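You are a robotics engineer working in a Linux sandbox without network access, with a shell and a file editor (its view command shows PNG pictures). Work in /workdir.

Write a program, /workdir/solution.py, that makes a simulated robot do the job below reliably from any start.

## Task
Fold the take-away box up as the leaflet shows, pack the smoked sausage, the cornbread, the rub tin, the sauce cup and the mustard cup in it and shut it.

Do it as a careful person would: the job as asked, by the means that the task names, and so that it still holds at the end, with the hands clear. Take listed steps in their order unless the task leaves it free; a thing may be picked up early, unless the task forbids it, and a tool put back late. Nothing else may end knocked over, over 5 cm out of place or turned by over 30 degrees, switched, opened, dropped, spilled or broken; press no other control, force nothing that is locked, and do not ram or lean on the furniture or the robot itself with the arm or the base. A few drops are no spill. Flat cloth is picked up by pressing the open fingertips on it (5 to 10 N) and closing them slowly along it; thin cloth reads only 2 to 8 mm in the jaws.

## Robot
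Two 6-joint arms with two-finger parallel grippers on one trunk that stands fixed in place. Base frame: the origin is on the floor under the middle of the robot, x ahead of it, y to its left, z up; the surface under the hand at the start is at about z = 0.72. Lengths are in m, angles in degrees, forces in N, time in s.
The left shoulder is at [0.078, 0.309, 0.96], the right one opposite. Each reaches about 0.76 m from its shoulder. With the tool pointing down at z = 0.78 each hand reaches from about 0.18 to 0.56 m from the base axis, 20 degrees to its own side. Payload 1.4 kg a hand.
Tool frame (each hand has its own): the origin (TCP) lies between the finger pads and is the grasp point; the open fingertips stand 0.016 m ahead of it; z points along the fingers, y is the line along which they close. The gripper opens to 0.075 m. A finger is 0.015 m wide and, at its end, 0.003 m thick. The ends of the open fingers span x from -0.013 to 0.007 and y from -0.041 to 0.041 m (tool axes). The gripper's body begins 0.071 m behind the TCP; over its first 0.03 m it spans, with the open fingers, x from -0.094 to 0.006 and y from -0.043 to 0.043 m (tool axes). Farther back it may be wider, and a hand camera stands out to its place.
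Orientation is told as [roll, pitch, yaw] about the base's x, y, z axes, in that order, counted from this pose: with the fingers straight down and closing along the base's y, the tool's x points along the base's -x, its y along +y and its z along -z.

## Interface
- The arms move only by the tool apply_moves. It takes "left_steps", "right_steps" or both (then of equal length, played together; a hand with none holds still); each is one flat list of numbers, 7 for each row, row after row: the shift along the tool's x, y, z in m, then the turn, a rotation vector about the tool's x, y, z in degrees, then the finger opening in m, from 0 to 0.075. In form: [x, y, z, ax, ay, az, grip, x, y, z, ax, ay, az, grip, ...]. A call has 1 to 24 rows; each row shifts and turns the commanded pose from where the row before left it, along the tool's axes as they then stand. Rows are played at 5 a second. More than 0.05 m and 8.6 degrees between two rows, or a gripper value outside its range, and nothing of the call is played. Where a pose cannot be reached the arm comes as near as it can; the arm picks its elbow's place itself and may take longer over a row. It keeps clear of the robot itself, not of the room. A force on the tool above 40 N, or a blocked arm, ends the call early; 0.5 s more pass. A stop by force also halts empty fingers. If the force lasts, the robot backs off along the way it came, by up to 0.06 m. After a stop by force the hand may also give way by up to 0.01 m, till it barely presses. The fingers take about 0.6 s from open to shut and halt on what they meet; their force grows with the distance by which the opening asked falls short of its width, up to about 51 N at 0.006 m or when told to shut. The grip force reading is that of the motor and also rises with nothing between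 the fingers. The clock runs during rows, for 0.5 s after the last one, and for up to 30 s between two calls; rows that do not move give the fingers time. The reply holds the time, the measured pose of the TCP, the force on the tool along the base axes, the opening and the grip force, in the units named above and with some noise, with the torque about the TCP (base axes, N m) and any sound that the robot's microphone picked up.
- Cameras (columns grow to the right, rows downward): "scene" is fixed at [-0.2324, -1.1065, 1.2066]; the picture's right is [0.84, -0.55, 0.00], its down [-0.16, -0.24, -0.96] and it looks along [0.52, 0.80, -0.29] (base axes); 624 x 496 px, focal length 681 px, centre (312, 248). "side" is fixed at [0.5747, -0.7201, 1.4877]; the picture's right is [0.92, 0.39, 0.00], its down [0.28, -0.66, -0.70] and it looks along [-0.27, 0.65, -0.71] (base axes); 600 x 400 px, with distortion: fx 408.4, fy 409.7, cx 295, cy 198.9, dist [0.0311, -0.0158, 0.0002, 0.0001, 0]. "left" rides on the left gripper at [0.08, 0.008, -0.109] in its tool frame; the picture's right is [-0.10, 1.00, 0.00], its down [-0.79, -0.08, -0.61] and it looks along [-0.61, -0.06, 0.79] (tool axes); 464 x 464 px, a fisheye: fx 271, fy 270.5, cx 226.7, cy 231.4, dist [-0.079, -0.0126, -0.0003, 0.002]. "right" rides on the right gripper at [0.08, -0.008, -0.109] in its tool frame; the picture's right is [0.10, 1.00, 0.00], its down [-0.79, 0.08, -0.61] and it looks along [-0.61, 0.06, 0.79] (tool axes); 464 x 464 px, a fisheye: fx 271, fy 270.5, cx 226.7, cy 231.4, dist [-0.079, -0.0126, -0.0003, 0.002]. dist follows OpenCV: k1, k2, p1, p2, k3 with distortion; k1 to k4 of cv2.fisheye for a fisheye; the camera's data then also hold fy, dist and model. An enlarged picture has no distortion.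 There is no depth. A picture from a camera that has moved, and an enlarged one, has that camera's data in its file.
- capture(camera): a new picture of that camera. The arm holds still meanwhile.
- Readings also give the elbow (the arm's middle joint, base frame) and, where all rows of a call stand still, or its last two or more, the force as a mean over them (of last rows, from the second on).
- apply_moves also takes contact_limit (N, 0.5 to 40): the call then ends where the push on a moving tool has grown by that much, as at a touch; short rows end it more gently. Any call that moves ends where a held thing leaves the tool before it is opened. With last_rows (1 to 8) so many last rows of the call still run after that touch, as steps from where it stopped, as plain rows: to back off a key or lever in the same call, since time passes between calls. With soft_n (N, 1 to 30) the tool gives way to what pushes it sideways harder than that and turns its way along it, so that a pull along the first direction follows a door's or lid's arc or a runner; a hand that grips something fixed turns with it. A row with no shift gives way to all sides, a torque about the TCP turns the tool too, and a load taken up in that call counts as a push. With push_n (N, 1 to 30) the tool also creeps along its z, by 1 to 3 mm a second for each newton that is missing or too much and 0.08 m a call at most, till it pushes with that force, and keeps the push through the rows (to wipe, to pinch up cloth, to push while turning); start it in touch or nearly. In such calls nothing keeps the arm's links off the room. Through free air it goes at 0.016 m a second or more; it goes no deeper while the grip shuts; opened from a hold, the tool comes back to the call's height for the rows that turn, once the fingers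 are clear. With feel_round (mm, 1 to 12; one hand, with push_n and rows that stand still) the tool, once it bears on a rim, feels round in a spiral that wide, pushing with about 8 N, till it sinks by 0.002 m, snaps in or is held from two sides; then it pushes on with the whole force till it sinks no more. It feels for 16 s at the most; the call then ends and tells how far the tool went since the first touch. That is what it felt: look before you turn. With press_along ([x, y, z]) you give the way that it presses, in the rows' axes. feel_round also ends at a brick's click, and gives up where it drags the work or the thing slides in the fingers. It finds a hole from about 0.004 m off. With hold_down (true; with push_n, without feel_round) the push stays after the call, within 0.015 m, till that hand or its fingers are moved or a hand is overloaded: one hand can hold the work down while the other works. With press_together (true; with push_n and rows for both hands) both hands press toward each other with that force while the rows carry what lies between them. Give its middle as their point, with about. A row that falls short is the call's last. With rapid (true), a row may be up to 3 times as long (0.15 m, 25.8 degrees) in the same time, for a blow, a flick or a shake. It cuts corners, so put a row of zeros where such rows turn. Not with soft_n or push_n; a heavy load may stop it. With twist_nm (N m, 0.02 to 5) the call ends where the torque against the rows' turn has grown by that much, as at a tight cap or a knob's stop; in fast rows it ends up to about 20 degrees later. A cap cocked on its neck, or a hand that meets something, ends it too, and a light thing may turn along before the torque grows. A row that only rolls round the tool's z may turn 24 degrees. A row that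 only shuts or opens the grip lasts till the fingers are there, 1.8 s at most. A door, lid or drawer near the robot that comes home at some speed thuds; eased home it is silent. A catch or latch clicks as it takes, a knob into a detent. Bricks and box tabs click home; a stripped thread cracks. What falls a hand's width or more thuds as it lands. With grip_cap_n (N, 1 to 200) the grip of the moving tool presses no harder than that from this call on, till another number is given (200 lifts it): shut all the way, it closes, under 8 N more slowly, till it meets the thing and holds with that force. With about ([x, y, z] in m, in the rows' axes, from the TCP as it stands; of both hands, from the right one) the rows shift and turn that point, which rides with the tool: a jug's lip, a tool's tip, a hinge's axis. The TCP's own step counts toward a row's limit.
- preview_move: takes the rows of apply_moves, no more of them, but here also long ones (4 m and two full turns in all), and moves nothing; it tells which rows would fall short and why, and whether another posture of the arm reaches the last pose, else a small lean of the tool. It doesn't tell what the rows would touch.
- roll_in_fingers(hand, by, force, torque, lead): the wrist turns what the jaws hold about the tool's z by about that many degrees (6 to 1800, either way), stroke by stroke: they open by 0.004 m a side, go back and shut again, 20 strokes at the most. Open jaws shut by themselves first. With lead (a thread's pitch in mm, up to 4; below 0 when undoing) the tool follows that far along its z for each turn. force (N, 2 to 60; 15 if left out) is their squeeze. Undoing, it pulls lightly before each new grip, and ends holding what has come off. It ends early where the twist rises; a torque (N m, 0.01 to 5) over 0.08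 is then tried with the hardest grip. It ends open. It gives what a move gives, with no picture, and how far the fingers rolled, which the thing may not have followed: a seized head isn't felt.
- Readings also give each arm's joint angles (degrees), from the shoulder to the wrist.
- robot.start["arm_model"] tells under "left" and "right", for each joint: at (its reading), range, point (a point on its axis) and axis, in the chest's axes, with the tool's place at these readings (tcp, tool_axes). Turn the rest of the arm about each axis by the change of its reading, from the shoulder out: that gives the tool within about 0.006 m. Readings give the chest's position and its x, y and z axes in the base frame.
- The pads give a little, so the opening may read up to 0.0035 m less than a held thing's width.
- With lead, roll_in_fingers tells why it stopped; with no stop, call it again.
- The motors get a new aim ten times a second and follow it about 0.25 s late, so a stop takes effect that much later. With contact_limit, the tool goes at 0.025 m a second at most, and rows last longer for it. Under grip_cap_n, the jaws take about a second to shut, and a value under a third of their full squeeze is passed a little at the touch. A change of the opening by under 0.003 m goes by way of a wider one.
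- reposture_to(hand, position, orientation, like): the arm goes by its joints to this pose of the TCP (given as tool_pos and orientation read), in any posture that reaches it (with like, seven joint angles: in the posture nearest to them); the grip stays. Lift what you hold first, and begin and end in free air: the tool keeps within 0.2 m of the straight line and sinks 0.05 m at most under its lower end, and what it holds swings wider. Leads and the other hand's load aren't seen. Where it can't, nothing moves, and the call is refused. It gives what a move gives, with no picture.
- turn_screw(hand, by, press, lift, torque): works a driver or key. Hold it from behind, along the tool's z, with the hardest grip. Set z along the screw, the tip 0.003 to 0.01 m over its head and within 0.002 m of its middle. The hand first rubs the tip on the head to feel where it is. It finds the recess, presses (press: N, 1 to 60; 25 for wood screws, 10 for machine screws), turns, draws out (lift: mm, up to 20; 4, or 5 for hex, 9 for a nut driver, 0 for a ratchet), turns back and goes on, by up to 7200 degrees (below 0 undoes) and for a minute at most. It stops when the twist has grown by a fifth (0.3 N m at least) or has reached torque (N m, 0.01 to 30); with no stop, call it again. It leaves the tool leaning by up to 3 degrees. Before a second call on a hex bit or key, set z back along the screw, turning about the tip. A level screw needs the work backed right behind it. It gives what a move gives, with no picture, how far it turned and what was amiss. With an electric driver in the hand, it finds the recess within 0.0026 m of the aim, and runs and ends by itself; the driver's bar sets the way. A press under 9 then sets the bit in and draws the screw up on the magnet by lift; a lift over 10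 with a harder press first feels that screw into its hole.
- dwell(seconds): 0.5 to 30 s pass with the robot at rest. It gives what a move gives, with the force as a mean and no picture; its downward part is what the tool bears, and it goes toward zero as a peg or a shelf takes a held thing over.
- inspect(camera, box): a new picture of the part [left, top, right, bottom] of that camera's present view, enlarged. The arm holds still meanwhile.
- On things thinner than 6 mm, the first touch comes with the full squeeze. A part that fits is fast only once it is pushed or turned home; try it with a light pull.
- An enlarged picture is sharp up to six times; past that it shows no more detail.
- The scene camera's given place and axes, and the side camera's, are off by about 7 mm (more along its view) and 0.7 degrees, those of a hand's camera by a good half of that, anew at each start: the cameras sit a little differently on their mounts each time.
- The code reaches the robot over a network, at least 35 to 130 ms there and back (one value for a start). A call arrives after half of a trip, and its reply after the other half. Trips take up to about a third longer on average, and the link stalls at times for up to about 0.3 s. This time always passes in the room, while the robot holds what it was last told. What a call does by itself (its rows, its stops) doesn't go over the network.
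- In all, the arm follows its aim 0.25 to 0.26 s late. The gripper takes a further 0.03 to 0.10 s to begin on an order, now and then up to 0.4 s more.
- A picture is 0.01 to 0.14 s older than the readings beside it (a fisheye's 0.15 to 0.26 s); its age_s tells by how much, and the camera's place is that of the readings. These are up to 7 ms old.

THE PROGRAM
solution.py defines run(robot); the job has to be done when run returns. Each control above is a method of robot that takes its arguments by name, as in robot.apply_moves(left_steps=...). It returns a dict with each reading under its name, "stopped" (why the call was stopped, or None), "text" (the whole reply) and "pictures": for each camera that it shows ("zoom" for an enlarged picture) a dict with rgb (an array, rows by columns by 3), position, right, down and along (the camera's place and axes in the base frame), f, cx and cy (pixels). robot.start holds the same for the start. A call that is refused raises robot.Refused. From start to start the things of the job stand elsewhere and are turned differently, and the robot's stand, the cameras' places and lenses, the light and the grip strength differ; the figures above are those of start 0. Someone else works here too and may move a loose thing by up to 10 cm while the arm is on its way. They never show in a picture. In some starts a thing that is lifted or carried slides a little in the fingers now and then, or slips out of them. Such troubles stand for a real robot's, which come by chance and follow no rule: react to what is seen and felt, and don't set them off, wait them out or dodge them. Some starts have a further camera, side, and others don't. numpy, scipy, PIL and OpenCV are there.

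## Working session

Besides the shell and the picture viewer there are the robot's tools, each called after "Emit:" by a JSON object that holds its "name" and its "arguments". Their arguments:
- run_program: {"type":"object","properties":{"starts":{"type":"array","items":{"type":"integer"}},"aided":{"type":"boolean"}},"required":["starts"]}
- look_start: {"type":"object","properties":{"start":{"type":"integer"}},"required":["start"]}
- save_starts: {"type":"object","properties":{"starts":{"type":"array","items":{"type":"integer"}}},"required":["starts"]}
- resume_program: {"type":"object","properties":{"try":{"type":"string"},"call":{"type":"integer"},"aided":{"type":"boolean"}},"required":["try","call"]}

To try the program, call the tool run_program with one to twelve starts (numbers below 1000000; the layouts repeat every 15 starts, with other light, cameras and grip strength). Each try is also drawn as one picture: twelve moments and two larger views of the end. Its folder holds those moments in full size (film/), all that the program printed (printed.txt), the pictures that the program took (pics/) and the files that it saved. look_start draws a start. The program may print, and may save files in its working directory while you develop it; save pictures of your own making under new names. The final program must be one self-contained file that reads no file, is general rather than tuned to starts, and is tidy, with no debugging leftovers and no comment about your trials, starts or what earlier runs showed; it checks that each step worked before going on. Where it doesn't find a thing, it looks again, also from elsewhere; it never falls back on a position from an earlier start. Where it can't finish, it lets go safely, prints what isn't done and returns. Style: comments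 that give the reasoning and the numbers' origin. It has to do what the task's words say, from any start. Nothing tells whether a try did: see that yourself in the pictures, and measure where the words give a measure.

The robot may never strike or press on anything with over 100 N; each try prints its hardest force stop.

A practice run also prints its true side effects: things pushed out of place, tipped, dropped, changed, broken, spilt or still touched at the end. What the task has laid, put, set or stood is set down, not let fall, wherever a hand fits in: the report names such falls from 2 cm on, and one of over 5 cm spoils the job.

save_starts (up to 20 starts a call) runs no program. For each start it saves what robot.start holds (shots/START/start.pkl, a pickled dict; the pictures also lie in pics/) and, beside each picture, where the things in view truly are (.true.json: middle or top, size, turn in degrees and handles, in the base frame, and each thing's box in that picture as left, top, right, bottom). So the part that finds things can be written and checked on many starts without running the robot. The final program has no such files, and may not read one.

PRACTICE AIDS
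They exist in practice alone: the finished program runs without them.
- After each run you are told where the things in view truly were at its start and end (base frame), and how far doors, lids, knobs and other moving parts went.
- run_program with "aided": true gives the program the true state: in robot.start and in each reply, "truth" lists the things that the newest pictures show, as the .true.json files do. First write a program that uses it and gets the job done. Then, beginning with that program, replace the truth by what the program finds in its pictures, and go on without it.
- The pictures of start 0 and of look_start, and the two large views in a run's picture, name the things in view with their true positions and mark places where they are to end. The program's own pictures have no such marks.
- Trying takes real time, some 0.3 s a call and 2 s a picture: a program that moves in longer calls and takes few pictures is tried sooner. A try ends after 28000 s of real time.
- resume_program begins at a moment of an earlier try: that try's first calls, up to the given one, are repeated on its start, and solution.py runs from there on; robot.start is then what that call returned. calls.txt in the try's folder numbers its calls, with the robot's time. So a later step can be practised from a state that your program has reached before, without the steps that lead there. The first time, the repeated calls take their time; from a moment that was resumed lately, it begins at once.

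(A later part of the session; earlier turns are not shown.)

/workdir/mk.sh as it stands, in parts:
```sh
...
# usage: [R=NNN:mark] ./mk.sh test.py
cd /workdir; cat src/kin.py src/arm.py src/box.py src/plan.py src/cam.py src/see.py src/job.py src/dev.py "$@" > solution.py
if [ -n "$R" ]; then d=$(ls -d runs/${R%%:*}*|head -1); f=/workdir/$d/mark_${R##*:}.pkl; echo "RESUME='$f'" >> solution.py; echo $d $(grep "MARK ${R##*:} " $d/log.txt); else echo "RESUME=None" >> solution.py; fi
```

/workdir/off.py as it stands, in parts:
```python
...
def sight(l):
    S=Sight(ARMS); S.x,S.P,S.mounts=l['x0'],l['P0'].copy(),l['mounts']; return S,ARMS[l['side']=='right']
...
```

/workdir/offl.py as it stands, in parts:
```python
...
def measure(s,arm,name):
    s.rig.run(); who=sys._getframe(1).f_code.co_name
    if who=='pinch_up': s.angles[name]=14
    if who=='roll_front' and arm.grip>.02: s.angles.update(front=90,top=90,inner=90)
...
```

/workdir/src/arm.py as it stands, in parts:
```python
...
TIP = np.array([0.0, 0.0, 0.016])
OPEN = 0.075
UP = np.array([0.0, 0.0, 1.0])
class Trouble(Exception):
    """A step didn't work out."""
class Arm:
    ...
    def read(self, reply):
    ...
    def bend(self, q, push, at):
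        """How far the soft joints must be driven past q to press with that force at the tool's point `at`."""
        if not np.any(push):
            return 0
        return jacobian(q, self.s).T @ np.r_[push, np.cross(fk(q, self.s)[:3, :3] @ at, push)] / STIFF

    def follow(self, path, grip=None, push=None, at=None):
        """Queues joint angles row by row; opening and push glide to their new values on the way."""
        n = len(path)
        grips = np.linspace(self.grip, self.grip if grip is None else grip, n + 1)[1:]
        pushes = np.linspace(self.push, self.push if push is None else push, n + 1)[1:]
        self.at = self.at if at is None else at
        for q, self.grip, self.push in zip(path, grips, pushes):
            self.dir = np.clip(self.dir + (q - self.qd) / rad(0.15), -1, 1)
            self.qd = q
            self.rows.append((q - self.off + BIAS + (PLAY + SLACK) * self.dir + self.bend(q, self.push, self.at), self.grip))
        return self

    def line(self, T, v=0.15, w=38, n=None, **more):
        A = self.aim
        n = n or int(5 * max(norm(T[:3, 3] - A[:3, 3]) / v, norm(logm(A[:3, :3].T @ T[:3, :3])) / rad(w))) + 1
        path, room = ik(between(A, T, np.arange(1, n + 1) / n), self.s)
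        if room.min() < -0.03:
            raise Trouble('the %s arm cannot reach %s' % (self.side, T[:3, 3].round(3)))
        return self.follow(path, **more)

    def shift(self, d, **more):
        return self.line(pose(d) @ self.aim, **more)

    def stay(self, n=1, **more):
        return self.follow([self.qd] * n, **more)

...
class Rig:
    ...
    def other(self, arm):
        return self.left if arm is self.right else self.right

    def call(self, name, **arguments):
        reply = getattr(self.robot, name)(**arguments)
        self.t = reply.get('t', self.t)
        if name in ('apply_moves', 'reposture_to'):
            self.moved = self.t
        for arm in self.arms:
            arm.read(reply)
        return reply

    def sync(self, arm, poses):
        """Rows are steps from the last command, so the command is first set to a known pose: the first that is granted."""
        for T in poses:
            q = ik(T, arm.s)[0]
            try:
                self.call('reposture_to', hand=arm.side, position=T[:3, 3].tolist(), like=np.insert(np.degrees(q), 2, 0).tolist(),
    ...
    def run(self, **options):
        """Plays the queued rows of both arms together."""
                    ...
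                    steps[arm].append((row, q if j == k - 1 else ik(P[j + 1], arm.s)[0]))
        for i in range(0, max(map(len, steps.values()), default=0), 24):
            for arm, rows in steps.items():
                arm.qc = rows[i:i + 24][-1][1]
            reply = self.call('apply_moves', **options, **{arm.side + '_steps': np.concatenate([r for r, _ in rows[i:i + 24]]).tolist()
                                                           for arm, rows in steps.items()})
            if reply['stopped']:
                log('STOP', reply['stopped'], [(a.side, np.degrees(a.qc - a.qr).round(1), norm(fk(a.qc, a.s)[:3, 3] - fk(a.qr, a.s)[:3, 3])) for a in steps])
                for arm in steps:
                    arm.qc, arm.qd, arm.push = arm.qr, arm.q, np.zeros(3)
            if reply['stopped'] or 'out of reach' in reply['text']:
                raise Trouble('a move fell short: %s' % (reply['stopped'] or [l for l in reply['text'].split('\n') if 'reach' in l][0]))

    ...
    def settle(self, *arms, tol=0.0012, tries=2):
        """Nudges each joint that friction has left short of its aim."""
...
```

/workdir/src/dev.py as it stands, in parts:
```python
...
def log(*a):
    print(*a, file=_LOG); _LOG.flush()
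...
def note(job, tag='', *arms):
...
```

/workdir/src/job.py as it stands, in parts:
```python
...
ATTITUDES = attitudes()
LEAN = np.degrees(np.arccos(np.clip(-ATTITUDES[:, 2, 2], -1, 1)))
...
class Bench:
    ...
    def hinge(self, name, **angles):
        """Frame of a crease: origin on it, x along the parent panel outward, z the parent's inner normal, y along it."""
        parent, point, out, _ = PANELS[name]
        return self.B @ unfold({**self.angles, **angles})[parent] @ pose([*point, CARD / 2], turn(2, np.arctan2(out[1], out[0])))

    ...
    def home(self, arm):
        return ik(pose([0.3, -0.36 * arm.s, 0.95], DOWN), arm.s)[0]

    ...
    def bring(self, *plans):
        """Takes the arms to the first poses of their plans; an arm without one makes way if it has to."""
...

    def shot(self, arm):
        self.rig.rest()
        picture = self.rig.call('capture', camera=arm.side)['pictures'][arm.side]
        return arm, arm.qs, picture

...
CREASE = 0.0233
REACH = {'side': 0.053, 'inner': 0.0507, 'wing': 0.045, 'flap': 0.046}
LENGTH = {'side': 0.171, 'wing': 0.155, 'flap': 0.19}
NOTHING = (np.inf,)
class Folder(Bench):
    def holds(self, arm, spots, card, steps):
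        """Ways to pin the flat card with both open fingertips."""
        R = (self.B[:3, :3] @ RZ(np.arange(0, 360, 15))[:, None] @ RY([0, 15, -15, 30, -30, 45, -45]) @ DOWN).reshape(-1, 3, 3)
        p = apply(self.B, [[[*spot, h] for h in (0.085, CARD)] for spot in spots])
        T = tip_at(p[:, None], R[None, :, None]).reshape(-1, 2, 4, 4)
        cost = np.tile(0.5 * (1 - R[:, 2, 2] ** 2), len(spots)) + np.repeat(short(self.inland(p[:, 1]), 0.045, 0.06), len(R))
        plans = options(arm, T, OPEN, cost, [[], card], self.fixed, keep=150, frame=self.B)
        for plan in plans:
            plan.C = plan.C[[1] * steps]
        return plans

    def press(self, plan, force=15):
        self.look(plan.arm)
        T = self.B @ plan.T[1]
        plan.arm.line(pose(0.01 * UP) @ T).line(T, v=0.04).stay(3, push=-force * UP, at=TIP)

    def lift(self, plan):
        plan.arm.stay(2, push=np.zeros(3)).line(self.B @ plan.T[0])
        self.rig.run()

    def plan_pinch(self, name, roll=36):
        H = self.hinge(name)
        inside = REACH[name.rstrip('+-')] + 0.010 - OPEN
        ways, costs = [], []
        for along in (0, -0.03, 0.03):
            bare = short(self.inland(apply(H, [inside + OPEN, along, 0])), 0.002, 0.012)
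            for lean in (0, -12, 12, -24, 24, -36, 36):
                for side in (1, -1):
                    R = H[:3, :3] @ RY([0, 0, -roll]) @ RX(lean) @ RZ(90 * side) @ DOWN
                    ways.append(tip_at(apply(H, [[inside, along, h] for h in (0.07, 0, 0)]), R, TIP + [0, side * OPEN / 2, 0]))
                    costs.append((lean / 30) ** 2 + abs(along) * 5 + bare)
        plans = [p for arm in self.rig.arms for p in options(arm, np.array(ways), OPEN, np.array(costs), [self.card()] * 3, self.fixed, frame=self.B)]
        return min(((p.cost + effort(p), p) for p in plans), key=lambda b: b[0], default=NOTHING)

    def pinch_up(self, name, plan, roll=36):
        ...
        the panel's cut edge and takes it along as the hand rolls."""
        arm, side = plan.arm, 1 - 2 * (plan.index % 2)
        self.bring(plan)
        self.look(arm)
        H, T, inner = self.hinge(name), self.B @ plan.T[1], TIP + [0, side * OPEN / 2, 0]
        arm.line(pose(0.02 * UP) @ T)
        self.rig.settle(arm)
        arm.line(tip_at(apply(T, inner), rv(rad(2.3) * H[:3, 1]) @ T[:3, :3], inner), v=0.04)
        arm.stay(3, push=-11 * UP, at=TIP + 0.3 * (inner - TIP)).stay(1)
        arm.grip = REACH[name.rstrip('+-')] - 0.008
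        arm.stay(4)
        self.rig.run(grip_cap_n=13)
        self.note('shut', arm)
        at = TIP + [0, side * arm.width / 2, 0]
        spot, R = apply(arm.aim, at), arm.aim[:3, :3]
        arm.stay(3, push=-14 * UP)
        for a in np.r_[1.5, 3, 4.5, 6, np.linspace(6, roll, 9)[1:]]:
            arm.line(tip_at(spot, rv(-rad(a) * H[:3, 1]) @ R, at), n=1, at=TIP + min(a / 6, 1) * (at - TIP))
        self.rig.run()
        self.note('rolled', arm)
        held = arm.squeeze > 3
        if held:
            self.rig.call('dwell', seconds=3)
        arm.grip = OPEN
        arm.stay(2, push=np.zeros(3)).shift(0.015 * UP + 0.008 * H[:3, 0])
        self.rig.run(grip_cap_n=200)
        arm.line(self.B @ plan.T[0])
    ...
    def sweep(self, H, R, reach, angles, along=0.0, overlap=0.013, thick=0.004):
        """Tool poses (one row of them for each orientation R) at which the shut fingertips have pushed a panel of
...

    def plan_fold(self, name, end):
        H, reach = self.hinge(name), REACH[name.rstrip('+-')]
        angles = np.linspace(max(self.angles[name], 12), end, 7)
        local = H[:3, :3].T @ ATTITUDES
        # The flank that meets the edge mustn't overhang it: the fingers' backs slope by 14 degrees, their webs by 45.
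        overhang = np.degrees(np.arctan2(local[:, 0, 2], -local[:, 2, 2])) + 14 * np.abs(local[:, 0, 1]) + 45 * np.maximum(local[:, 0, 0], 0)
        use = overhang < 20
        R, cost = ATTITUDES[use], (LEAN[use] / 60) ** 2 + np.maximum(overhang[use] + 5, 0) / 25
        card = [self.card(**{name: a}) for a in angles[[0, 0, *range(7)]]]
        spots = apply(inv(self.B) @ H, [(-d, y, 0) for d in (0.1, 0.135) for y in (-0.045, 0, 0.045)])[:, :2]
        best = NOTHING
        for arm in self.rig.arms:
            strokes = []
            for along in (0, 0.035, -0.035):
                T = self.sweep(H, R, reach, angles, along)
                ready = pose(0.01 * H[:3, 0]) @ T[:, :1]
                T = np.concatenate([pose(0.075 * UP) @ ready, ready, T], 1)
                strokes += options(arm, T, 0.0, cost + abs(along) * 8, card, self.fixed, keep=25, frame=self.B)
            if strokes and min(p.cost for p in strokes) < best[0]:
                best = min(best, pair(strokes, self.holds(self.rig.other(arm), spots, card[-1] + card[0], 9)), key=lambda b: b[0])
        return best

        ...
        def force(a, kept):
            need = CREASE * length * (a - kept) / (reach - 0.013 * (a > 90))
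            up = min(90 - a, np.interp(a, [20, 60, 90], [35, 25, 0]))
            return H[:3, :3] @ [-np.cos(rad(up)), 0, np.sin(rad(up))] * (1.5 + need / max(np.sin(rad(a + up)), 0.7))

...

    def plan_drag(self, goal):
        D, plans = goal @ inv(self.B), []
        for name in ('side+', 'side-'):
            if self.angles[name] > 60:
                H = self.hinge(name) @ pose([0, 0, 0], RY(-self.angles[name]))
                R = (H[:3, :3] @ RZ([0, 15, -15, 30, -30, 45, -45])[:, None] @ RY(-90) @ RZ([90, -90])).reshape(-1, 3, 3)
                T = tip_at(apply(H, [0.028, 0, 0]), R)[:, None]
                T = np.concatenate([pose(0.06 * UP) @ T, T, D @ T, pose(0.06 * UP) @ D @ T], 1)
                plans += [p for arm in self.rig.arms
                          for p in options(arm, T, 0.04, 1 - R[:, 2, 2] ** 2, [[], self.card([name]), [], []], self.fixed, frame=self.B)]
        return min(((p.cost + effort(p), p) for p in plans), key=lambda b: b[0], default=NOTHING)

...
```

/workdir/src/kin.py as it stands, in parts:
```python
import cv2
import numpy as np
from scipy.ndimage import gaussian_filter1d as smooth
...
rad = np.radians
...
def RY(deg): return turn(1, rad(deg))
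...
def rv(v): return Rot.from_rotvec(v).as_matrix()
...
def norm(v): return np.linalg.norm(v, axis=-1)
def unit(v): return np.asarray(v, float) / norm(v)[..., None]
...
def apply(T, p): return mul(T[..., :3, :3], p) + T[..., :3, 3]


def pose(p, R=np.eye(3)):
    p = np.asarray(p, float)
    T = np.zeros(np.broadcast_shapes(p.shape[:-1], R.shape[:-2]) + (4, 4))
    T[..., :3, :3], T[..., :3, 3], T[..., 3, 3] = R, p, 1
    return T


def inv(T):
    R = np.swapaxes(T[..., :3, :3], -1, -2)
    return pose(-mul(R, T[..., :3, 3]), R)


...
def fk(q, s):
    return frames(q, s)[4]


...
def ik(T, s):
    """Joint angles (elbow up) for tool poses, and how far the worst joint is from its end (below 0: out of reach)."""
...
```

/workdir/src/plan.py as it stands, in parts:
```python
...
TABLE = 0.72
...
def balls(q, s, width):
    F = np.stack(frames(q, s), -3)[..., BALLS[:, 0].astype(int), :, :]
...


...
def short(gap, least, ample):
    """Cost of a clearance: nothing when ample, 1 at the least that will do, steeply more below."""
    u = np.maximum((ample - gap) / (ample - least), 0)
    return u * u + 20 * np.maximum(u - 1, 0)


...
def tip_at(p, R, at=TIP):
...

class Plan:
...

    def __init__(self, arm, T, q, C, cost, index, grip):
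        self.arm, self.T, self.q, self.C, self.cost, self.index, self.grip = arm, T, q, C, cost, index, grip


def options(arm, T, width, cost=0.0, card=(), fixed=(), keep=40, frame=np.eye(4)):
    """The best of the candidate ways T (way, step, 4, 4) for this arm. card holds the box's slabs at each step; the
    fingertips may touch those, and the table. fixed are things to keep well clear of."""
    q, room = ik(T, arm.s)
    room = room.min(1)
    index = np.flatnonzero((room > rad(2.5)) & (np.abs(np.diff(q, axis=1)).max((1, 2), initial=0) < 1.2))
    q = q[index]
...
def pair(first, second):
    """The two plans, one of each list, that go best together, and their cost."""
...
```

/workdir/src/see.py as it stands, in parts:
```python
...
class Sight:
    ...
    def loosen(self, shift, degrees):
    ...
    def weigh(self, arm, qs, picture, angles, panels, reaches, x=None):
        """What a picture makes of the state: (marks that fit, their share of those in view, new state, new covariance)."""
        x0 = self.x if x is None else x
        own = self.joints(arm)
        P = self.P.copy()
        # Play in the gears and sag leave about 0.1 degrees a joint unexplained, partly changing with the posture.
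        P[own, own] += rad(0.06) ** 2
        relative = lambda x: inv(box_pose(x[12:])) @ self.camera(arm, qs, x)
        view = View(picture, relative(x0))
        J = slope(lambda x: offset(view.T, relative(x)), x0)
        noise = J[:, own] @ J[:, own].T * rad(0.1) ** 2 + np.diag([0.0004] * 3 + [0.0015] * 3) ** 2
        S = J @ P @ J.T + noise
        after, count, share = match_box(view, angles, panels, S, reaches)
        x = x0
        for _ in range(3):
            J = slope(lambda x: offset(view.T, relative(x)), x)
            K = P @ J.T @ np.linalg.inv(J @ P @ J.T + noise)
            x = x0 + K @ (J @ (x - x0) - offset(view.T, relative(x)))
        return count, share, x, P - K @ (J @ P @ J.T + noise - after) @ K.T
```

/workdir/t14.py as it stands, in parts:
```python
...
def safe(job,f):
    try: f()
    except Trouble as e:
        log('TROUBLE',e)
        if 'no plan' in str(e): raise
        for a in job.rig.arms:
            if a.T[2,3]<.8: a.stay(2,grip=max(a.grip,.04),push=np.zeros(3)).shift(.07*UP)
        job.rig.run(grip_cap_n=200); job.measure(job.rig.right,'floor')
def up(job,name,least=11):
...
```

```bash
cd /workdir; for s in 20 22 16; do echo == $s; cut -c1-210 runs/040_start$s/log.txt | tail -n +14 | head -48; done
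```

```text
== 20
30 t56 rolled l 149,1,34/108,1,5 e 6,1,4 F 1,-0,17 w49 g9 | side+=46 
  look l 70 0.81 [-6. -0. -0.] [-0.   0.  -0.4]
35 t63 measure side+ | side+=22 
PLAN fold side+ 1.81 [('l', 1.33), ('r', 0.04)]
  look r 52 0.85 [ 3.  5. -1.] [ 0.1 -0.3  0.2]
  look l 43 0.66 [-1. -5. -0.] [-0.   0.  -0.8]
42 t76 measure side+ |  
43 t78 ready l 165,-0,8 e -1,-0,-0 F -0,-0,2 w0 g36 r 8,43,3/-67,42,2 e 4,-3,-1 F 0,3,20 w75 g0 |  
44 t82 end felt 135 l 85,-1,24 e 16,-1,-3 F 7,-1,11 w0 g35 r 8,42,3/-67,42,2 e 4,-3,-0 F -1,3,20 w75 g0 | side+=138 frontE+=-6 backE+=-6 
45 t83 more felt 111 l 99,-3,11 e 34,-3,-7 F 8,-1,11 w0 g35 | side+=135 frontE+=-2 backE+=-2 
46 t84 more felt 60 l 107,-5,2 e 45,-5,-7 F 6,-1,20 w0 g36 | side+=116 
47 t85 more felt 60 l 108,-4,2 e 47,-4,-4 F 6,-2,20 w0 g36 |  
48 t92 dwell felt 60 l 109,-4,2 e 48,-4,-4 F 5,-2,20 w0 g36 |  
52 t98 measure side+ | side+=73 | dB -2,-2 -1
  look r 50 0.81 [ 2.  4. -1.] [ 0.1 -0.1  0.8]
53 t98 measure side+ |  
PLAN fold side+ 0.27 [('l', 0.16), ('r', 0.03)]
  look l 58 0.78 [ 5. -4. -0.] [-0.1  0.1 -0.6]
60 t108 measure side+ |  
63 t112 ready l 129,-2,37 e 0,-2,-1 F 0,-2,0 w0 g35 r 14,47,2/-58,28,1 e 7,-6,-2 F 0,3,19 w75 g0 |  
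64 t116 end felt 142 l 72,-1,29 e 3,-1,5 F 8,-2,15 w0 g36 r 14,48,2/-58,29,0 e 7,-5,-2 F -1,2,18 w75 g0 | side+=145 frontE+=-20 backE+=-20 
65 t117 more felt 148 l 70,-0,25 e 5,-0,6 F 7,-2,18 w0 g36 | side+=150 frontE+=-38 backE+=-38 
66 t124 dwell felt 157 l 67,-0,19 e 1,-0,-0 F 6,-1,13 w0 g35 | side+=160 frontE+=-76 backE+=-76 
  look l 71 0.85 [-4. -1. -0.] [-0. -0.  0.]
70 t130 measure side+ | side+=95 backE+=-42 frontE+=-42 
71 t130 measure side+ |  
MARK s1 71
PLAN drag 0.09 [('l', 0.01)]
79 t142 slid l 140,-17,30 e 1,-0,-1 F -2,2,-2 w2 g51 |  | dB 41,-6 -6
MARK s2 82
PLAN pinch side- 0.72 [('l', 0.64)]
  look l 72 0.76 [ 4. -5.  0.] [0.  0.1 0.1]
89 t159 shut l -100,3,3/-158,3,-0 e -2,3,1 F -5,1,16 w57 g9 |  | dB -2,-1 0
90 t163 rolled l -94,-1,3/-131,-0,27 e 10,-1,-2 F 4,-0,17 w44 g0 | side-=6 
  look l 44 0.65 [ 2. -1. -0.] [-0.  -0.1 -0.1]
94 t167 measure side- |  
PLAN pinch side- 0.67 [('l', 0.67)]
  look l 41 0.67 [ 3.  0. -0.] [-0.  -0.1 -0.2]
101 t181 shut l -102,2,3/-159,2,1 e -4,2,2 F 3,-1,13 w57 g9 | side+=94 | dB -2,-0 -1
102 t184 rolled l -98,-1,4/-139,-2,30 e 4,-1,0 F 1,-0,17 w48 g9 | side-=43 
  look l 44 0.65 [ 3.  0. -0.] [-0.  -0.1 -0.3]
107 t193 measure side- | side-=18 | dB 2,1 1
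PLAN fold side- 2.02 [('r', 1.67), ('l', 0.12)]
  look l 50 0.68 [-2.  2.  0.] [ 0.   0.  -0.1]
  look r 8 1.00 [ 0.  5. -0.] [0.  0.  0.5]
114 t204 measure side- |  
117 t209 ready r -170,37,3 e 3,2,-5 F 1,2,3 w0 g39 l 63,-70,4/11,-17,4 e 3,1,1 F -2,0,20 w75 g0 |  
118 t213 end felt 148 r -76,38,26 e -5,3,-2 F -8,1,7 w0 g40 l 64,-70,4/12,-16,4 e 4,2,1 F -2,-0,21 w75 g0 | side-=140 backE-=-10 frontE-=-10 | dB 4,1 -2
== 22
  look l 49 0.89 [ 0. -4.  0.] [ 0.  -0.  -0.2]
30 t55 measure side+ |  
33 t59 ready l 171,0,4 e 2,0,-1 F 1,-1,0 w0 g44 r 5,53,3/-67,34,3 e 2,1,0 F -1,3,21 w75 g0 |  
34 t63 end felt 138 l 86,-3,20 e 17,-3,-5 F 8,-1,8 w0 g44 r 4,53,4/-68,34,3 e 1,1,1 F -2,4,21 w75 g0 | side+=137 frontE+=-4 backE+=-4 
35 t64 more felt 121 l 98,-7,9 e 34,-7,-8 F 9,0,10 w0 g43 | side+=130 frontE+=-1 backE+=-1 
36 t65 more felt 60 l 103,-9,3 e 41,-9,-6 F 6,-1,15 w0 g44 | side+=116 
37 t66 more felt 60 l 104,-10,2 e 43,-10,-2 F 5,-1,18 w0 g44 |  
38 t74 dwell felt 60 l 104,-10,2 e 42,-10,-2 F 5,-2,18 w0 g44 |  
TROUBLE a move fell short: left hand out of reach, approached as far as the arm can: row 9 (row 9: the arm would meet the other arm; short by 0.007 m and 0.0 degrees)
42 t79 measure floor | side+=72 
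PLAN fold side+ 0.51 [('l', 0.43), ('r', 0.03)]
  look l 54 0.87 [ 2. -4. -0.] [ 0.  -0.1  0. ]
49 t89 measure side+ |  
52 t93 ready l 129,-1,36 e -0,-1,-2 F -0,0,-1 w0 g44 r 9,48,3/-64,29,2 e 4,-4,-1 F 1,2,21 w75 g0 |  
53 t97 end felt 143 l 78,-3,23 e 9,-3,-1 F 10,-3,19 w0 g43 r 8,48,3/-64,29,2 e 4,-4,-0 F 0,3,20 w75 g0 | side+=144 frontE+=-18 backE+=-18 
54 t98 more felt 148 l 76,-3,21 e 10,-3,1 F 12,-4,22 w0 g44 | side+=149 frontE+=-33 backE+=-33 
55 t106 dwell felt 158 l 74,-3,15 e 8,-3,-5 F 9,-2,18 w0 g43 | side+=160 frontE+=-76 backE+=-76 
59 t111 measure side+ | side+=95 frontE+=-42 backE+=-42 
60 t111 measure side+ |  
MARK s1 60
PLAN drag 0.09 [('l', 0.01)]
^^^^^^^^^^^^^^^^^^^^
  File "solution.py", line 1256, in drag
    def drag(goal): job.drag(*go(job,'drag',job.plan_drag(goal)),goal)
                    ~~~~~~~~^^^^^^^^^^^^^^^^^^^^^^^^^^^^^^^^^^^^^^^^^^
  File "solution.py", line 1032, in drag
    self.bring(plan)
    ~~~~~~~~~~^^^^^^
  File "solution.py", line 781, in bring
    rig.run()
    ~~~~~~~^^
  File "solution.py", line 244, in run
    raise Trouble('a move fell short: %s' % (reply['stopped'] or [l for l in reply['text'].split('\n') if 'reach' in l][0]))
<run_path>.Trouble: a move fell short: right hand out of reach, approached as far as the arm can: row 3 (row 3: the arm would meet the other arm; short by 0.018 m and 2.0 degrees)

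== 16
29 t53 shut l 160,-2,2/104,-2,4 e 5,-2,3 F 1,-3,22 w56 g8 |  | dB 4,-1 0
30 t56 rolled l 143,-2,30/106,-2,4 e 2,-2,0 F 0,-2,16 w46 g0 | side+=11 
34 t61 measure side+ |  
PLAN pinch side+ 0.54 [('l', 0.51)]
41 t75 shut l 160,-33,-0/109,-33,2 e 7,-3,1 F 1,0,20 w50 g12 |  | dB 6,-1 1
42 t79 rolled l 148,-32,30/108,-32,3 e 5,-2,2 F 2,0,16 w48 g10 | side+=48 
  look l 58 0.82 [-5.  0.  0.] [-0.   0.  -0.8]
47 t87 measure side+ | side+=20 
PLAN fold side+ 0.48 [('l', 0.21), ('r', 0.03)]
  look r 59 0.83 [ 2.  3. -2.] [ 0.1 -0.1  0.1]
54 t99 measure side+ |  
57 t103 ready l 161,2,6 e -1,2,0 F 1,-1,2 w0 g41 r 7,49,3/-65,30,2 e 4,-5,-1 F -1,3,19 w75 g0 |  
58 t107 end felt 144 l 72,-1,28 e 4,-1,3 F 8,-2,14 w0 g41 r 7,48,2/-65,29,2 e 4,-6,-1 F -0,1,19 w75 g0 | side+=142 frontE+=-12 backE+=-12 
59 t108 more felt 148 l 71,-1,25 e 4,-1,4 F 7,-3,15 w0 g41 | side+=146 frontE+=-25 backE+=-25 
60 t116 dwell felt 159 l 67,-1,18 e 1,-1,-3 F 5,-1,10 w0 g40 | side+=158 frontE+=-70 backE+=-70 
64 t121 measure side+ | side+=93 frontE+=-37 backE+=-37 
65 t121 measure side+ |  
MARK s1 65
PLAN drag 0.09 [('l', 0.0)]
73 t135 slid l 170,-12,32 e -0,-1,1 F 0,0,-1 w2 g54 |  | dB 70,-5 -4 z2 t1
MARK s2 76
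PLAN pinch side- 0.73 [('l', 0.64)]
  look l 75 0.77 [ 3. -4. -0.] [-0.   0.   0.3]
83 t150 shut l -108,4,3/-155,4,1 e -5,4,2 F -3,1,15 w48 g8 | side-=2 side+=92 
84 t154 rolled l -99,2,3/-136,3,28 e 6,2,1 F 1,0,16 w45 g0 | side-=0 
88 t158 measure side- |  
PLAN pinch side- 0.65 [('l', 0.64)]
95 t170 shut l -107,4,2/-155,4,0 e -4,4,1 F -2,2,14 w48 g9 | side-=1 | dB -3,-0 0
96 t174 rolled l -100,0,2/-137,1,27 e 5,0,0 F 1,0,16 w44 g0 | side-=0 
100 t179 measure side- |  
PLAN pinch side- 0.78 [('l', 0.77)]
107 t190 shut l -108,3,2/-156,3,-0 e -5,3,1 F -4,3,16 w48 g9 | side-=1 | dB -3,-1 0
108 t194 rolled l -98,1,2/-135,1,26 e 7,1,-0 F 3,-0,17 w45 g0 | side-=0 
112 t199 measure side- |  
PLAN pinch side- 0.81 [('l', 0.79)]
119 t210 shut l -107,-26,2/-153,-26,0 e -3,4,1 F -0,0,12 w46 g8 | side-=1 
120 t214 rolled l -99,-28,1/-135,-27,25 e 6,3,-1 F 1,0,16 w44 g0 | side-=0 
  look l 67 0.74 [1. 0. 0.] [0.  0.  0.1]
124 t219 measure side- |  
 "solution.py", line 1265, in main
    steps[i]()
    ~~~~~~~~^^
  File "solution.py", line 1262, in <lambda>
    steps=[lambda:crease('side+',150,85),lambda:drag(pose([.385,job.B[1,3],.72],RZ(180))),lambda:crease('side-',150,85)]+[lambda n=n:ear(n) for n in ('front ear+','front ear-','back ear+','back ear-')]
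                                                                                                 ~~~~~~^^^^^^^^^^^^^^^^
  File "solution.py", line 1253, in crease
    up(job,name); safe(job,lambda:job.fold(name,*go(job,'fold '+name,job.plan_fold(name,end)),end))
    ~~^^^^^^^^^^
```

View /workdir/runs/040_start20/film.png

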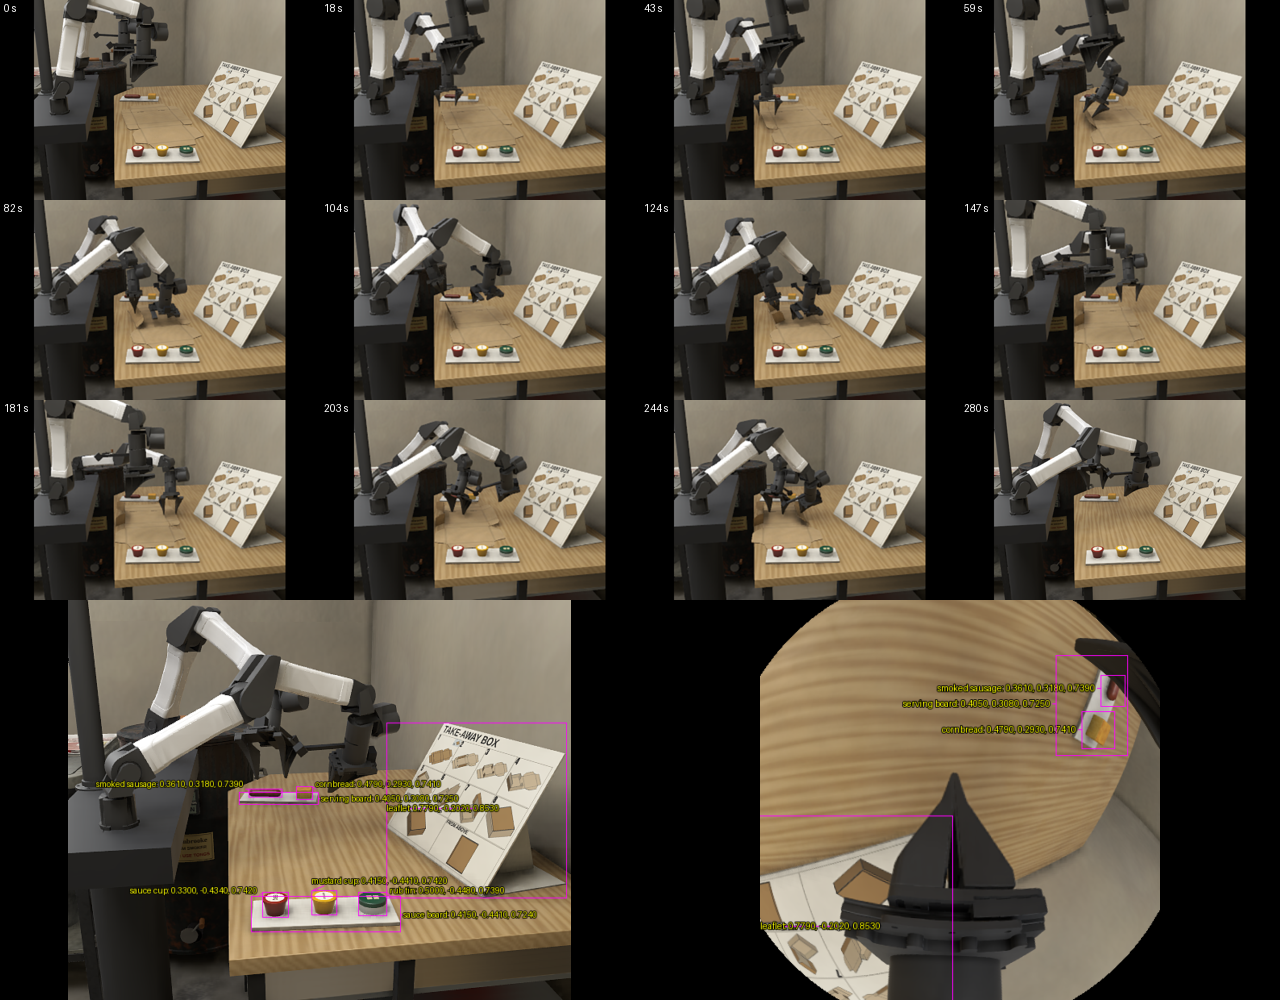

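```bash
cd /workdir && for s in 20 23; do echo == $s; cut -c1-210 runs/040_start$s/log.txt | grep -v '^  File\|^   ' | tail -n 42; done
```

```text
== 20
94 t167 measure side- |  
PLAN pinch side- 0.67 [('l', 0.67)]
  look l 41 0.67 [ 3.  0. -0.] [-0.  -0.1 -0.2]
101 t181 shut l -102,2,3/-159,2,1 e -4,2,2 F 3,-1,13 w57 g9 | side+=94 | dB -2,-0 -1
102 t184 rolled l -98,-1,4/-139,-2,30 e 4,-1,0 F 1,-0,17 w48 g9 | side-=43 
  look l 44 0.65 [ 3.  0. -0.] [-0.  -0.1 -0.3]
107 t193 measure side- | side-=18 | dB 2,1 1
PLAN fold side- 2.02 [('r', 1.67), ('l', 0.12)]
  look l 50 0.68 [-2.  2.  0.] [ 0.   0.  -0.1]
  look r 8 1.00 [ 0.  5. -0.] [0.  0.  0.5]
114 t204 measure side- |  
117 t209 ready r -170,37,3 e 3,2,-5 F 1,2,3 w0 g39 l 63,-70,4/11,-17,4 e 3,1,1 F -2,0,20 w75 g0 |  
118 t213 end felt 148 r -76,38,26 e -5,3,-2 F -8,1,7 w0 g40 l 64,-70,4/12,-16,4 e 4,2,1 F -2,-0,21 w75 g0 | side-=140 backE-=-10 frontE-=-10 | dB 4,1 -2
119 t220 dwell felt 148 r -76,37,26 e -5,2,-2 F -7,0,6 w0 g39 | backE-=-12 frontE-=-12 
  look r 10 0.50 [17.  7. -1.] [ 0.  -0.2 -4. ]
123 t226 measure side- | side-=83 backE-=-1 frontE-=-1 
  look l 55 0.76 [-6.  2.  0.] [0.  0.1 1.4]
124 t226 measure side- |  
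PLAN fold side- 0.99 [('r', 0.72), ('l', 0.13)]
  look r 9 0.90 [-0.  3.  0.] [0.  0.  0.3]
131 t235 measure side- |  
134 t239 ready r -131,1,44 e -4,1,4 F 1,1,-1 w0 g39 l 72,-64,4/8,-26,3 e 7,-0,1 F -1,-2,22 w75 g0 |  
135 t243 end felt 140 r -80,-2,27 e -10,-2,-0 F -9,-1,7 w0 g39 l 73,-64,4/8,-26,3 e 7,-0,1 F -1,-1,23 w75 g0 | side-=141 backE-=-12 frontE-=-12 
136 t244 more felt 138 r -88,-2,20 e -22,-2,-1 F -9,1,8 w0 g40 | backE-=-14 frontE-=-14 
STOP stopped in row 2 (right hand): the arm was blocked (hand on something outside); the commanded pose is now the measured one [('right', array([ 1.7,  4.9,  4. , 11.2, -0.3, -0.5]), np.float64(0.1110550155329
TROUBLE a move fell short: stopped in row 2 (right hand): the arm was blocked (hand on something outside); the commanded pose is now the measured one
  look r 10 0.43 [23. 18.  0.] [-0.1 -0.4 -2.6]
140 t249 measure floor | side-=83 backE-=-1 frontE-=-1 | dB 23,2 3
PLAN fold side- 0.92 [('r', 0.7), ('l', 0.13)]
  look l 60 0.77 [-20.   1.  -1.] [-0.1 -0.  -3.4]
  look r 21 0.88 [-5.  1.  0.] [-0.   0.1 -0.1]
147 t259 measure side- |  
150 t263 ready r -113,39,36 e 13,4,-5 F -4,-1,2 w0 g38 l 63,-64,13/-2,-28,12 e 1,-2,10 F -0,-0,1 w75 g0 | side-=38 | dB 32,1 1
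151 t267 end felt 180 r -16,49,5 e 54,14,-22 F -3,0,1 w0 g39 l 66,-64,12/1,-27,11 e 4,-2,9 F 1,0,2 w75 g0 | side-=0 frontE-=0 backE-=0 | dB 93,-23 -13
152 t274 dwell felt 180 r -16,49,4 e 54,14,-22 F -3,1,2 w0 g40 |  
  look r 6 0.19 [16.  7. -2.] [ 0.1 -0.4 -3.1]
156 t279 measure side- |  | dB -76,-86 8 z-696 t12 heard: thud
  look l 17 0.21 [ 7.  2. -0.] [-0.  -0.1 -0.2]
157 t279 measure side- |   z-696 t12
Traceback (most recent call last):
<run_path>.Trouble: no fold side-

== 23
PLAN pinch side- 0.24 [('l', 0.23)]
97 t173 shut l -104,1,2/-155,2,1 e -2,2,2 F -2,2,13 w51 g10 | side-=1 side+=89 | dB -2,-0 0
98 t176 rolled l -102,2,3/-142,2,31 e 1,2,2 F -3,2,14 w49 g8 | side-=38 
  look l 44 0.71 [-1.  0. -0.] [ 0.   0.  -0.2]
103 t185 measure side- | side-=15 | dB 2,0 0
PLAN fold side- 1.98 [('l', 1.25), ('r', 0.12)]
  look r 31 0.97 [ 1.  6. -0.] [0.1 0.  0.6]
  look l 21 0.81 [-1. -1.  0.] [ 0.   0.  -0.2]
110 t199 measure side- |  
112 t202 ready l -174,-35,5 e 0,0,-1 F 2,0,1 w0 g44 r -29,70,2/36,32,3 e 5,7,-0 F 1,6,28 w75 g0 |  
113 t206 end felt 146 l -77,-38,26 e -6,-3,-2 F -8,-1,8 w0 g44 r -29,69,3/35,32,3 e 5,7,-0 F 0,5,27 w75 g0 | side-=141 frontE-=-12 backE-=-12 
114 t207 more felt 145 l -79,-38,24 e -11,-3,-1 F -8,-0,8 w0 g44 | frontE-=-14 backE-=-14 
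115 t208 more felt 147 l -82,-39,20 e -16,-4,-1 F -6,0,9 w0 g44 |  
STOP stopped in row 2 (left hand): the arm was blocked (hand on something outside); the commanded pose is now the measured one [('left', array([ 1.3,  5. ,  3.6, 13.2, -0.2, -0.1]), np.float64(0.115376734170697
TROUBLE a move fell short: stopped in row 2 (left hand): the arm was blocked (hand on something outside); the commanded pose is now the measured one
  look r 12 0.80 [-16.   8.  -1.] [ 0.3  0.2 -5.2]
119 t213 measure floor | side-=80 frontE-=-0 backE-=-0 | dB 28,-1 6
PLAN fold side- 1.09 [('l', 0.86), ('r', 0.12)]
  look r 12 0.75 [-14.   9.  -1.] [ 0.3  0.1 -6.4]
  look l 22 0.55 [ 9. -8.  2.] [0.2 0.2 2.2]
126 t223 measure side- |  
129 t228 ready l -131,-34,39 e -1,1,-3 F -2,1,-0 w0 g43 r -39,58,15/27,22,16 e -5,-5,12 F -0,-0,1 w75 g0 |  
130 t232 end felt 180 l -12,-56,1 e 59,-21,-26 F -4,-0,4 w0 g44 r -39,60,14/27,24,15 e -4,-3,12 F 1,0,0 w75 g0 |  | dB 55,9 13
131 t239 dwell felt 180 l -12,-55,1 e 59,-20,-26 F -3,-1,3 w0 g44 |  
  look l 16 0.24 [17. 22.  1.] [ 0.1  0.  -2.6]
135 t245 measure side- | side-=76 | dB -13,-1 2
  look r 3 0.17 [-15.  15.  -1.] [ 0.2 -0.  -6.4]
136 t245 measure side- |  
PLAN fold side- 1.00 [('l', 0.86), ('r', 0.12)]
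  look r 4 0.21 [ 1. 19. -0.] [ 0.1 -0.1 -6.9]
  look l 7 0.22 [22. 27.  0.] [ 0.  -0.  -4.8]
143 t254 measure side- | side-=70 
146 t258 ready l -137,-37,34 e 2,-2,-5 F -2,-1,-0 w0 g44 r -75,33,54/-9,-2,48 e -41,-29,48 F -1,-1,6 w75 g0 |  
147 t262 end felt 180 l -1,-56,1 e 69,-21,-26 F -3,-0,4 w0 g43 r -46,59,18/21,24,16 e -11,-4,14 F -0,1,2 w75 g0 | backE-=1 side-=72 | dB 41,-5 -6
148 t270 dwell felt 180 l -2,-56,1 e 68,-21,-26 F -3,1,4 w0 g44 |  
  look l 27 0.48 [ 8. 19. -0.] [-0.1 -0.   1. ]
152 t276 measure side- | side-=64 | dB -44,-19 -8
  look r 9 0.47 [ 1. 34. -0.] [ 0.1 -0.  -8.6]
153 t276 measure side- |  
Traceback (most recent call last):
<run_path>.Trouble: no fold side-
```

```bash
cd /workdir
python3 - <<'E'
import re
def sub(f,a,b,n=1):
    s=open(f).read(); assert a in s,(f,a); open(f,'w').write(s.replace(a,b,n))
sub('src/arm.py',"""                for arm in steps:
                    arm.qc, arm.qd, arm.push = arm.qr, arm.q, np.zeros(3)
            if reply['stopped'] or 'out of reach' in reply['text']:
""","""                for arm in self.arms:
                    arm.qc, arm.qd, arm.push = arm.qr, arm.q, np.zeros(3)
            elif 'out of reach' in reply['text']:
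                # The call ended with the row that fell short, so the command is that row's, or nearly.
                row = int(re.search(r'row (\\d+)', reply['text'].split('out of reach')[1])[1])
                for arm, rows in steps.items():
                    arm.qc, arm.qd = rows[min(i + row, len(rows)) - 1][1], arm.q
            if reply['stopped'] or 'out of reach' in reply['text']:
""")
sub('src/kin.py',"import cv2\n","import re\n\nimport cv2\n")
sub('src/arm.py',"""    def follow(self""","""    def overdrive(self, q, push):
        \"\"\"How far the commanded tool then lies beyond the real one. The robot calls an arm blocked at about 0.11 m.\"\"\"
        return norm(fk(q + self.bend(q, push, TIP), self.s)[:3, 3] - fk(q, self.s)[:3, 3])

    def follow(self""")
sub('src/see.py',"P[own, own] += rad(0.06) ** 2","P[own, own] += rad(0.12) ** 2")
sub('src/plan.py',"""index, grip


def options""","""index, grip

    def strain(self, push):
        \"\"\"Allows for a push at the last pose: the robot keeps the commanded arms apart, and they lie beyond the real ones.\"\"\"
        q = self.q[-1]
        self.C = np.r_[self.C, [balls(q + self.arm.bend(q, push, TIP), self.arm.s, self.grip)]]
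        self.cost += short(0.11 - self.arm.overdrive(q, push), 0.02, 0.075)


def options""")
J='src/job.py'
sub(J,"""    def shot(self, arm):""","""    def recover(self):
        \"\"\"After a step that went wrong: both hands let go and rise, and their commands are set anew.\"\"\"
        rig = self.rig
        for arm in rig.arms:
            arm.rows, arm.qd, arm.push = [], arm.q, np.zeros(3)
            arm.stay(2, grip=max(arm.width, min(arm.width + 0.02, OPEN)) if arm.squeeze > 3 and arm.width > 0.001 else arm.width)
            T = arm.T
            rises = [pose(h * UP + d * unit([0.06, -0.3 * arm.s, T[2, 3]] - T[:3, 3])) @ T for h in (max(0.85 - T[2, 3], 0.01), 0.05) for d in (0, 0.03, 0.07)]
            arm.line(next((U for U in rises if ik(U, arm.s)[1] > 0.03), T), v=0.1)
        try:
            rig.run(grip_cap_n=200)
        except Trouble:
            pass
        for arm in rig.arms:
            rig.sync(arm, [pose(h * UP) @ arm.T for h in (0.005, 0.02, 0.04)] + [fk(self.home(arm), arm.s)])

    def shot(self, arm):""")
sub(J,"""    def holds(self, arm, spots, card, steps):""","""    def holds(self, arm, spots, card, steps, push=None):""")
sub(J,"""            plan.C = plan.C[[1] * steps]
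""","""            if push is not None:
                plan.strain(push)
            plan.C = plan.C[[1] * steps + [2] * (push is not None)]
""")
sub(J,"inside = REACH[name.rstrip('+-')] + 0.010 - OPEN","inside = REACH[name.rstrip('+-')] + 0.007 - OPEN")
sub(J,"""        arm.stay(3, push=-11 * UP, at=TIP + 0.3 * (inner - TIP)).stay(1)
        arm.grip = REACH[name.rstrip('+-')] - 0.008
        arm.stay(4)
        self.rig.run(grip_cap_n=13)
        self.note('shut', arm)
        at = TIP + [0, side * arm.width / 2, 0]
        spot, R = apply(arm.aim, at), arm.aim[:3, :3]
        arm.stay(3, push=-14 * UP)
        for a in np.r_[1.5, 3, 4.5, 6, np.linspace(6, roll, 9)[1:]]:
            arm.line(tip_at(spot, rv(-rad(a) * H[:3, 1]) @ R, at), n=1, at=TIP + min(a / 6, 1) * (at - TIP))
""","""        reach = REACH[name.rstrip('+-')]
        at = TIP + [0, side * (reach + 0.005) / 2, 0]
        arm.stay(3, push=-9 * UP, at=TIP + 0.3 * (at - TIP)).stay(1)
        arm.grip = reach + 0.005
        arm.stay(4)
        self.rig.run(grip_cap_n=13)
        self.note('closed', arm)
        arm.stay(3, push=-16 * UP, at=TIP + 0.5 * (at - TIP))
        arm.grip = reach - 0.008
        arm.stay(2)
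        self.rig.run()
        self.note('shut', arm)
        spot, R = apply(arm.aim, at), arm.aim[:3, :3]
        for a in np.r_[1.5, 3, 4.5, 6, np.linspace(6, roll, 9)[1:]]:
            arm.line(tip_at(spot, rv(-rad(a) * H[:3, 1]) @ R, at), n=1, at=TIP + min(0.5 + a / 12, 1) * (at - TIP))
""")
s=open(J).read()
a=s.index("    def plan_fold("); b=s.index("    def plan_drag(")
s=s[:a]+'''    def crease_force(self, name, a, kept):
        """The push, in the crease's frame, that holds a panel at the angle a when its crease has set to `kept`."""
        kind = name.rstrip('+-')
        need = CREASE * LENGTH[kind] * (a - kept) / (REACH[kind] - 0.011 * (a > 90))
        up = min(90 - a, np.interp(a, [20, 60, 90], [35, 25, 0])) - np.interp(a, [110, 140], [0, 12])
        return np.array([-np.cos(rad(up)), 0, np.sin(rad(up))]) * (1.5 + need / max(np.sin(rad(a + up)), 0.7))

    def plan_fold(self, name, end):
        H, reach = self.hinge(name), REACH[name.rstrip('+-')]
        angles = np.linspace(max(self.angles[name], 12), end, 7)
        local = H[:3, :3].T @ ATTITUDES
        # The flank that meets the edge mustn't overhang it: the fingers' backs slope by 14 degrees, their webs by 45.
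        overhang = np.degrees(np.arctan2(local[:, 0, 2], -local[:, 2, 2])) + 14 * np.abs(local[:, 0, 1]) + 45 * np.maximum(local[:, 0, 0], 0)
        use = overhang < 20
        R, cost = ATTITUDES[use], (LEAN[use] / 60) ** 2 + np.maximum(overhang[use] + 5, 0) / 25
        card = [self.card(**{name: a}) for a in angles[[0, 0, *range(7)]]]
        spots = apply(inv(self.B) @ H, [(-d, y, 0) for d in (0.1, 0.135) for y in (-0.045, 0, 0.045)])[:, :2]
        push = 1.2 * H[:3, :3] @ self.crease_force(name, end, 0.5 * (end - 12))
        best = NOTHING
        for arm in self.rig.arms:
            strokes = []
            for along in (0, 0.035, -0.035):
                T = self.sweep(H, R, reach, angles, along, 0.011)
                ready = pose(0.01 * H[:3, 0]) @ T[:, :1]
                T = np.concatenate([pose(0.075 * UP) @ ready, ready, T], 1)
                strokes += options(arm, T, 0.0, cost + abs(along) * 8, card, self.fixed, keep=30, frame=self.B)
            for stroke in strokes:
                stroke.strain(push)
            if strokes and min(p.cost for p in strokes) < best[0]:
                holds = self.holds(self.rig.other(arm), spots, card[-1] + card[0], 9, -15 * UP)
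                best = min(best, pair(strokes, holds), key=lambda b: b[0])
        return best

    def fold(self, name, stroke, hold, end):
        """Pushes a panel, whose edge is off the table, round its crease and holds it there while the crease sets."""
        arm, reach = stroke.arm, REACH[name.rstrip('+-')]
        self.bring(hold, stroke)
        self.press(hold)
        self.measure(arm, name)
        H, first, kept = self.hinge(name), self.angles[name], 0.64 * (end - 8)
        R, along = (self.B @ stroke.T[2])[:3, :3], apply(inv(H) @ self.B @ stroke.T[2], TIP)[1]
        log('   fingers', (H[:3, :3].T @ R)[:, 2].round(2), (H[:3, :3].T @ R)[:, 0].round(2))
        at = lambda a: self.sweep(H, R[None], reach, [a], along, 0.011)[0, 0]
        ready = pose(0.01 * H[:3, 0]) @ at(first)
        arm.line(pose(0.012 * UP) @ ready).line(ready, v=0.04)
        self.rig.settle(arm)
        self.note('ready', arm, hold.arm)
        self.check_pinned(hold.arm)
        pinned, extra, now = apply(hold.arm.T, TIP), np.zeros(3), first
        arm.line(at(first), n=2, push=-2.5 * H[:3, 0])
        for aim in [a for a in (85, 108, 126, 138) if first + 15 < a < end - 4] + [end] * 5:
            for a in np.linspace(now, aim, max(2, int((aim - now) / 9)) + 1)[1:]:
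                push = H[:3, :3] @ (self.crease_force(name, a, max(first, 0.5 * (a - 12))) + RY(-a) @ extra)
                arm.line(at(a), n=1, push=push * min(1, 0.085 / arm.overdrive(arm.qd, push)))
                hold.arm.stay(1, push=-15 * UP - 0.5 * arm.push * [1, 1, 0])
            if now == end:
                arm.stay(2)
            self.rig.run()
            now = aim
            # The arm is about as soft as the crease, 0.2 N a millimetre, so what the tip lags is made up by a harder push.
            slid = (apply(hold.arm.T, TIP) - pinned) * [1, 1, 0]
            lag = RY(aim) @ H[:3, :3].T @ (apply(arm.aim, TIP) + slid - apply(arm.T, TIP))
            extra = np.clip(extra + lag * [150, 0, 250], [-3, 0, -6], [4, 0, 8])
            self.note('aim %d lag %s extra %s slid %.0f' % (aim, (lag * 1e3).round()[::2], extra.round(1)[::2], norm(slid) * 1e3), arm)
            if norm(slid) > 0.015 or norm(lag) > 0.03:
                raise Trouble('the %s does not follow the finger' % name)
        for a in np.linspace(end, kept - 12, 6)[1:]:
            arm.line(at(a), n=1, push=H[:3, :3] @ self.crease_force(name, a, kept) * np.clip((a - kept) / 60, 0, 0.6))
        hold.arm.stay(4, push=-15 * UP)
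        arm.shift(0.06 * UP + 0.01 * H[:3, 0])
        self.rig.run()
        self.lift(hold)
        self.angles[name] = kept
        self.measure(arm, name)
        self.measure(hold.arm, name)

'''+s[b:]
s=s.replace('''    def lift(self, plan):''','''    def check_pinned(self, arm):
        if apply(arm.T, TIP)[2] > TABLE + 0.012 or arm.force[2] < 0.4 * -arm.push[2]:
            raise Trouble('the %s hand does not pin the card' % arm.side)

    def lift(self, plan):''')
open(J,'w').write(s)
sub('t14.py',"""        for a in job.rig.arms:
            if a.T[2,3]<.8: a.stay(2,grip=max(a.grip,.04),push=np.zeros(3)).shift(.07*UP)
        job.rig.run(grip_cap_n=200); job.measure(job.rig.right,'floor')""","""        job.recover(); job.sight.loosen(.01,3); job.measure(job.rig.right,'floor'); job.measure(job.rig.left,'floor')""")
s=open('t14.py').read().replace("150,85","148,85"); open('t14.py','w').write(s)
E
./mk.sh t14.py; cat offl.py | head -60
```

```text
# offline dry run of solution.py: survey on saved pictures, then a fake robot that follows commands exactly. usage: offl.py survey.pkl
import sys,os,pickle,time,numpy as np
f=os.path.abspath(sys.argv[1]); os.chdir('/tmp'); g={}; exec(open('/workdir/solution.py').read(),g)
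st,tr,out=pickle.load(open(f,'rb')); out=list(out); g['log']=print
class Fake:
    class Refused(Exception): pass
    start=st; t=0
    def __getattr__(s,n):
        def f(**a):
            s.t+=a.get('seconds',0)+max([len(v)/35+.5 for k,v in a.items() if 'steps' in k],default=0)
            for arm in JOB[0].rig.arms: arm.qs=arm.qd-arm.off; arm.width=arm.grip; arm.squeeze=10
            return {'stopped':None,'text':'','t':s.t}
        return f
JOB=[]; B=g['Bench']; i0=B.__init__; use0=B.use
def init(s,r): i0(s,r); JOB.append(s)
def shot(s,arm):
    s.rig.run()
    if out: _,q,p=out.pop(0); return arm,q,p
    return arm,arm.qs,None
def measure(s,arm,name):
    s.rig.run(); who=sys._getframe(1).f_code.co_name
    if who=='pinch_up': s.angles[name]=14
    if who=='roll_front' and arm.grip>.02: s.angles.update(front=90,top=90,inner=90)
B.__init__=init; B.shot=shot; B.use=lambda s,shot,*a:shot[2] is None or use0(s,shot,*a); B.measure=measure; B.note=B.looked=lambda *a:None
g['mark']=g['snap']=lambda *a,**k:None; g['RESUME']=None
t=time.time(); F=Fake(); g['main'](F); print('cpu %.1f sim %.0f'%(time.time()-t,F.t))
```

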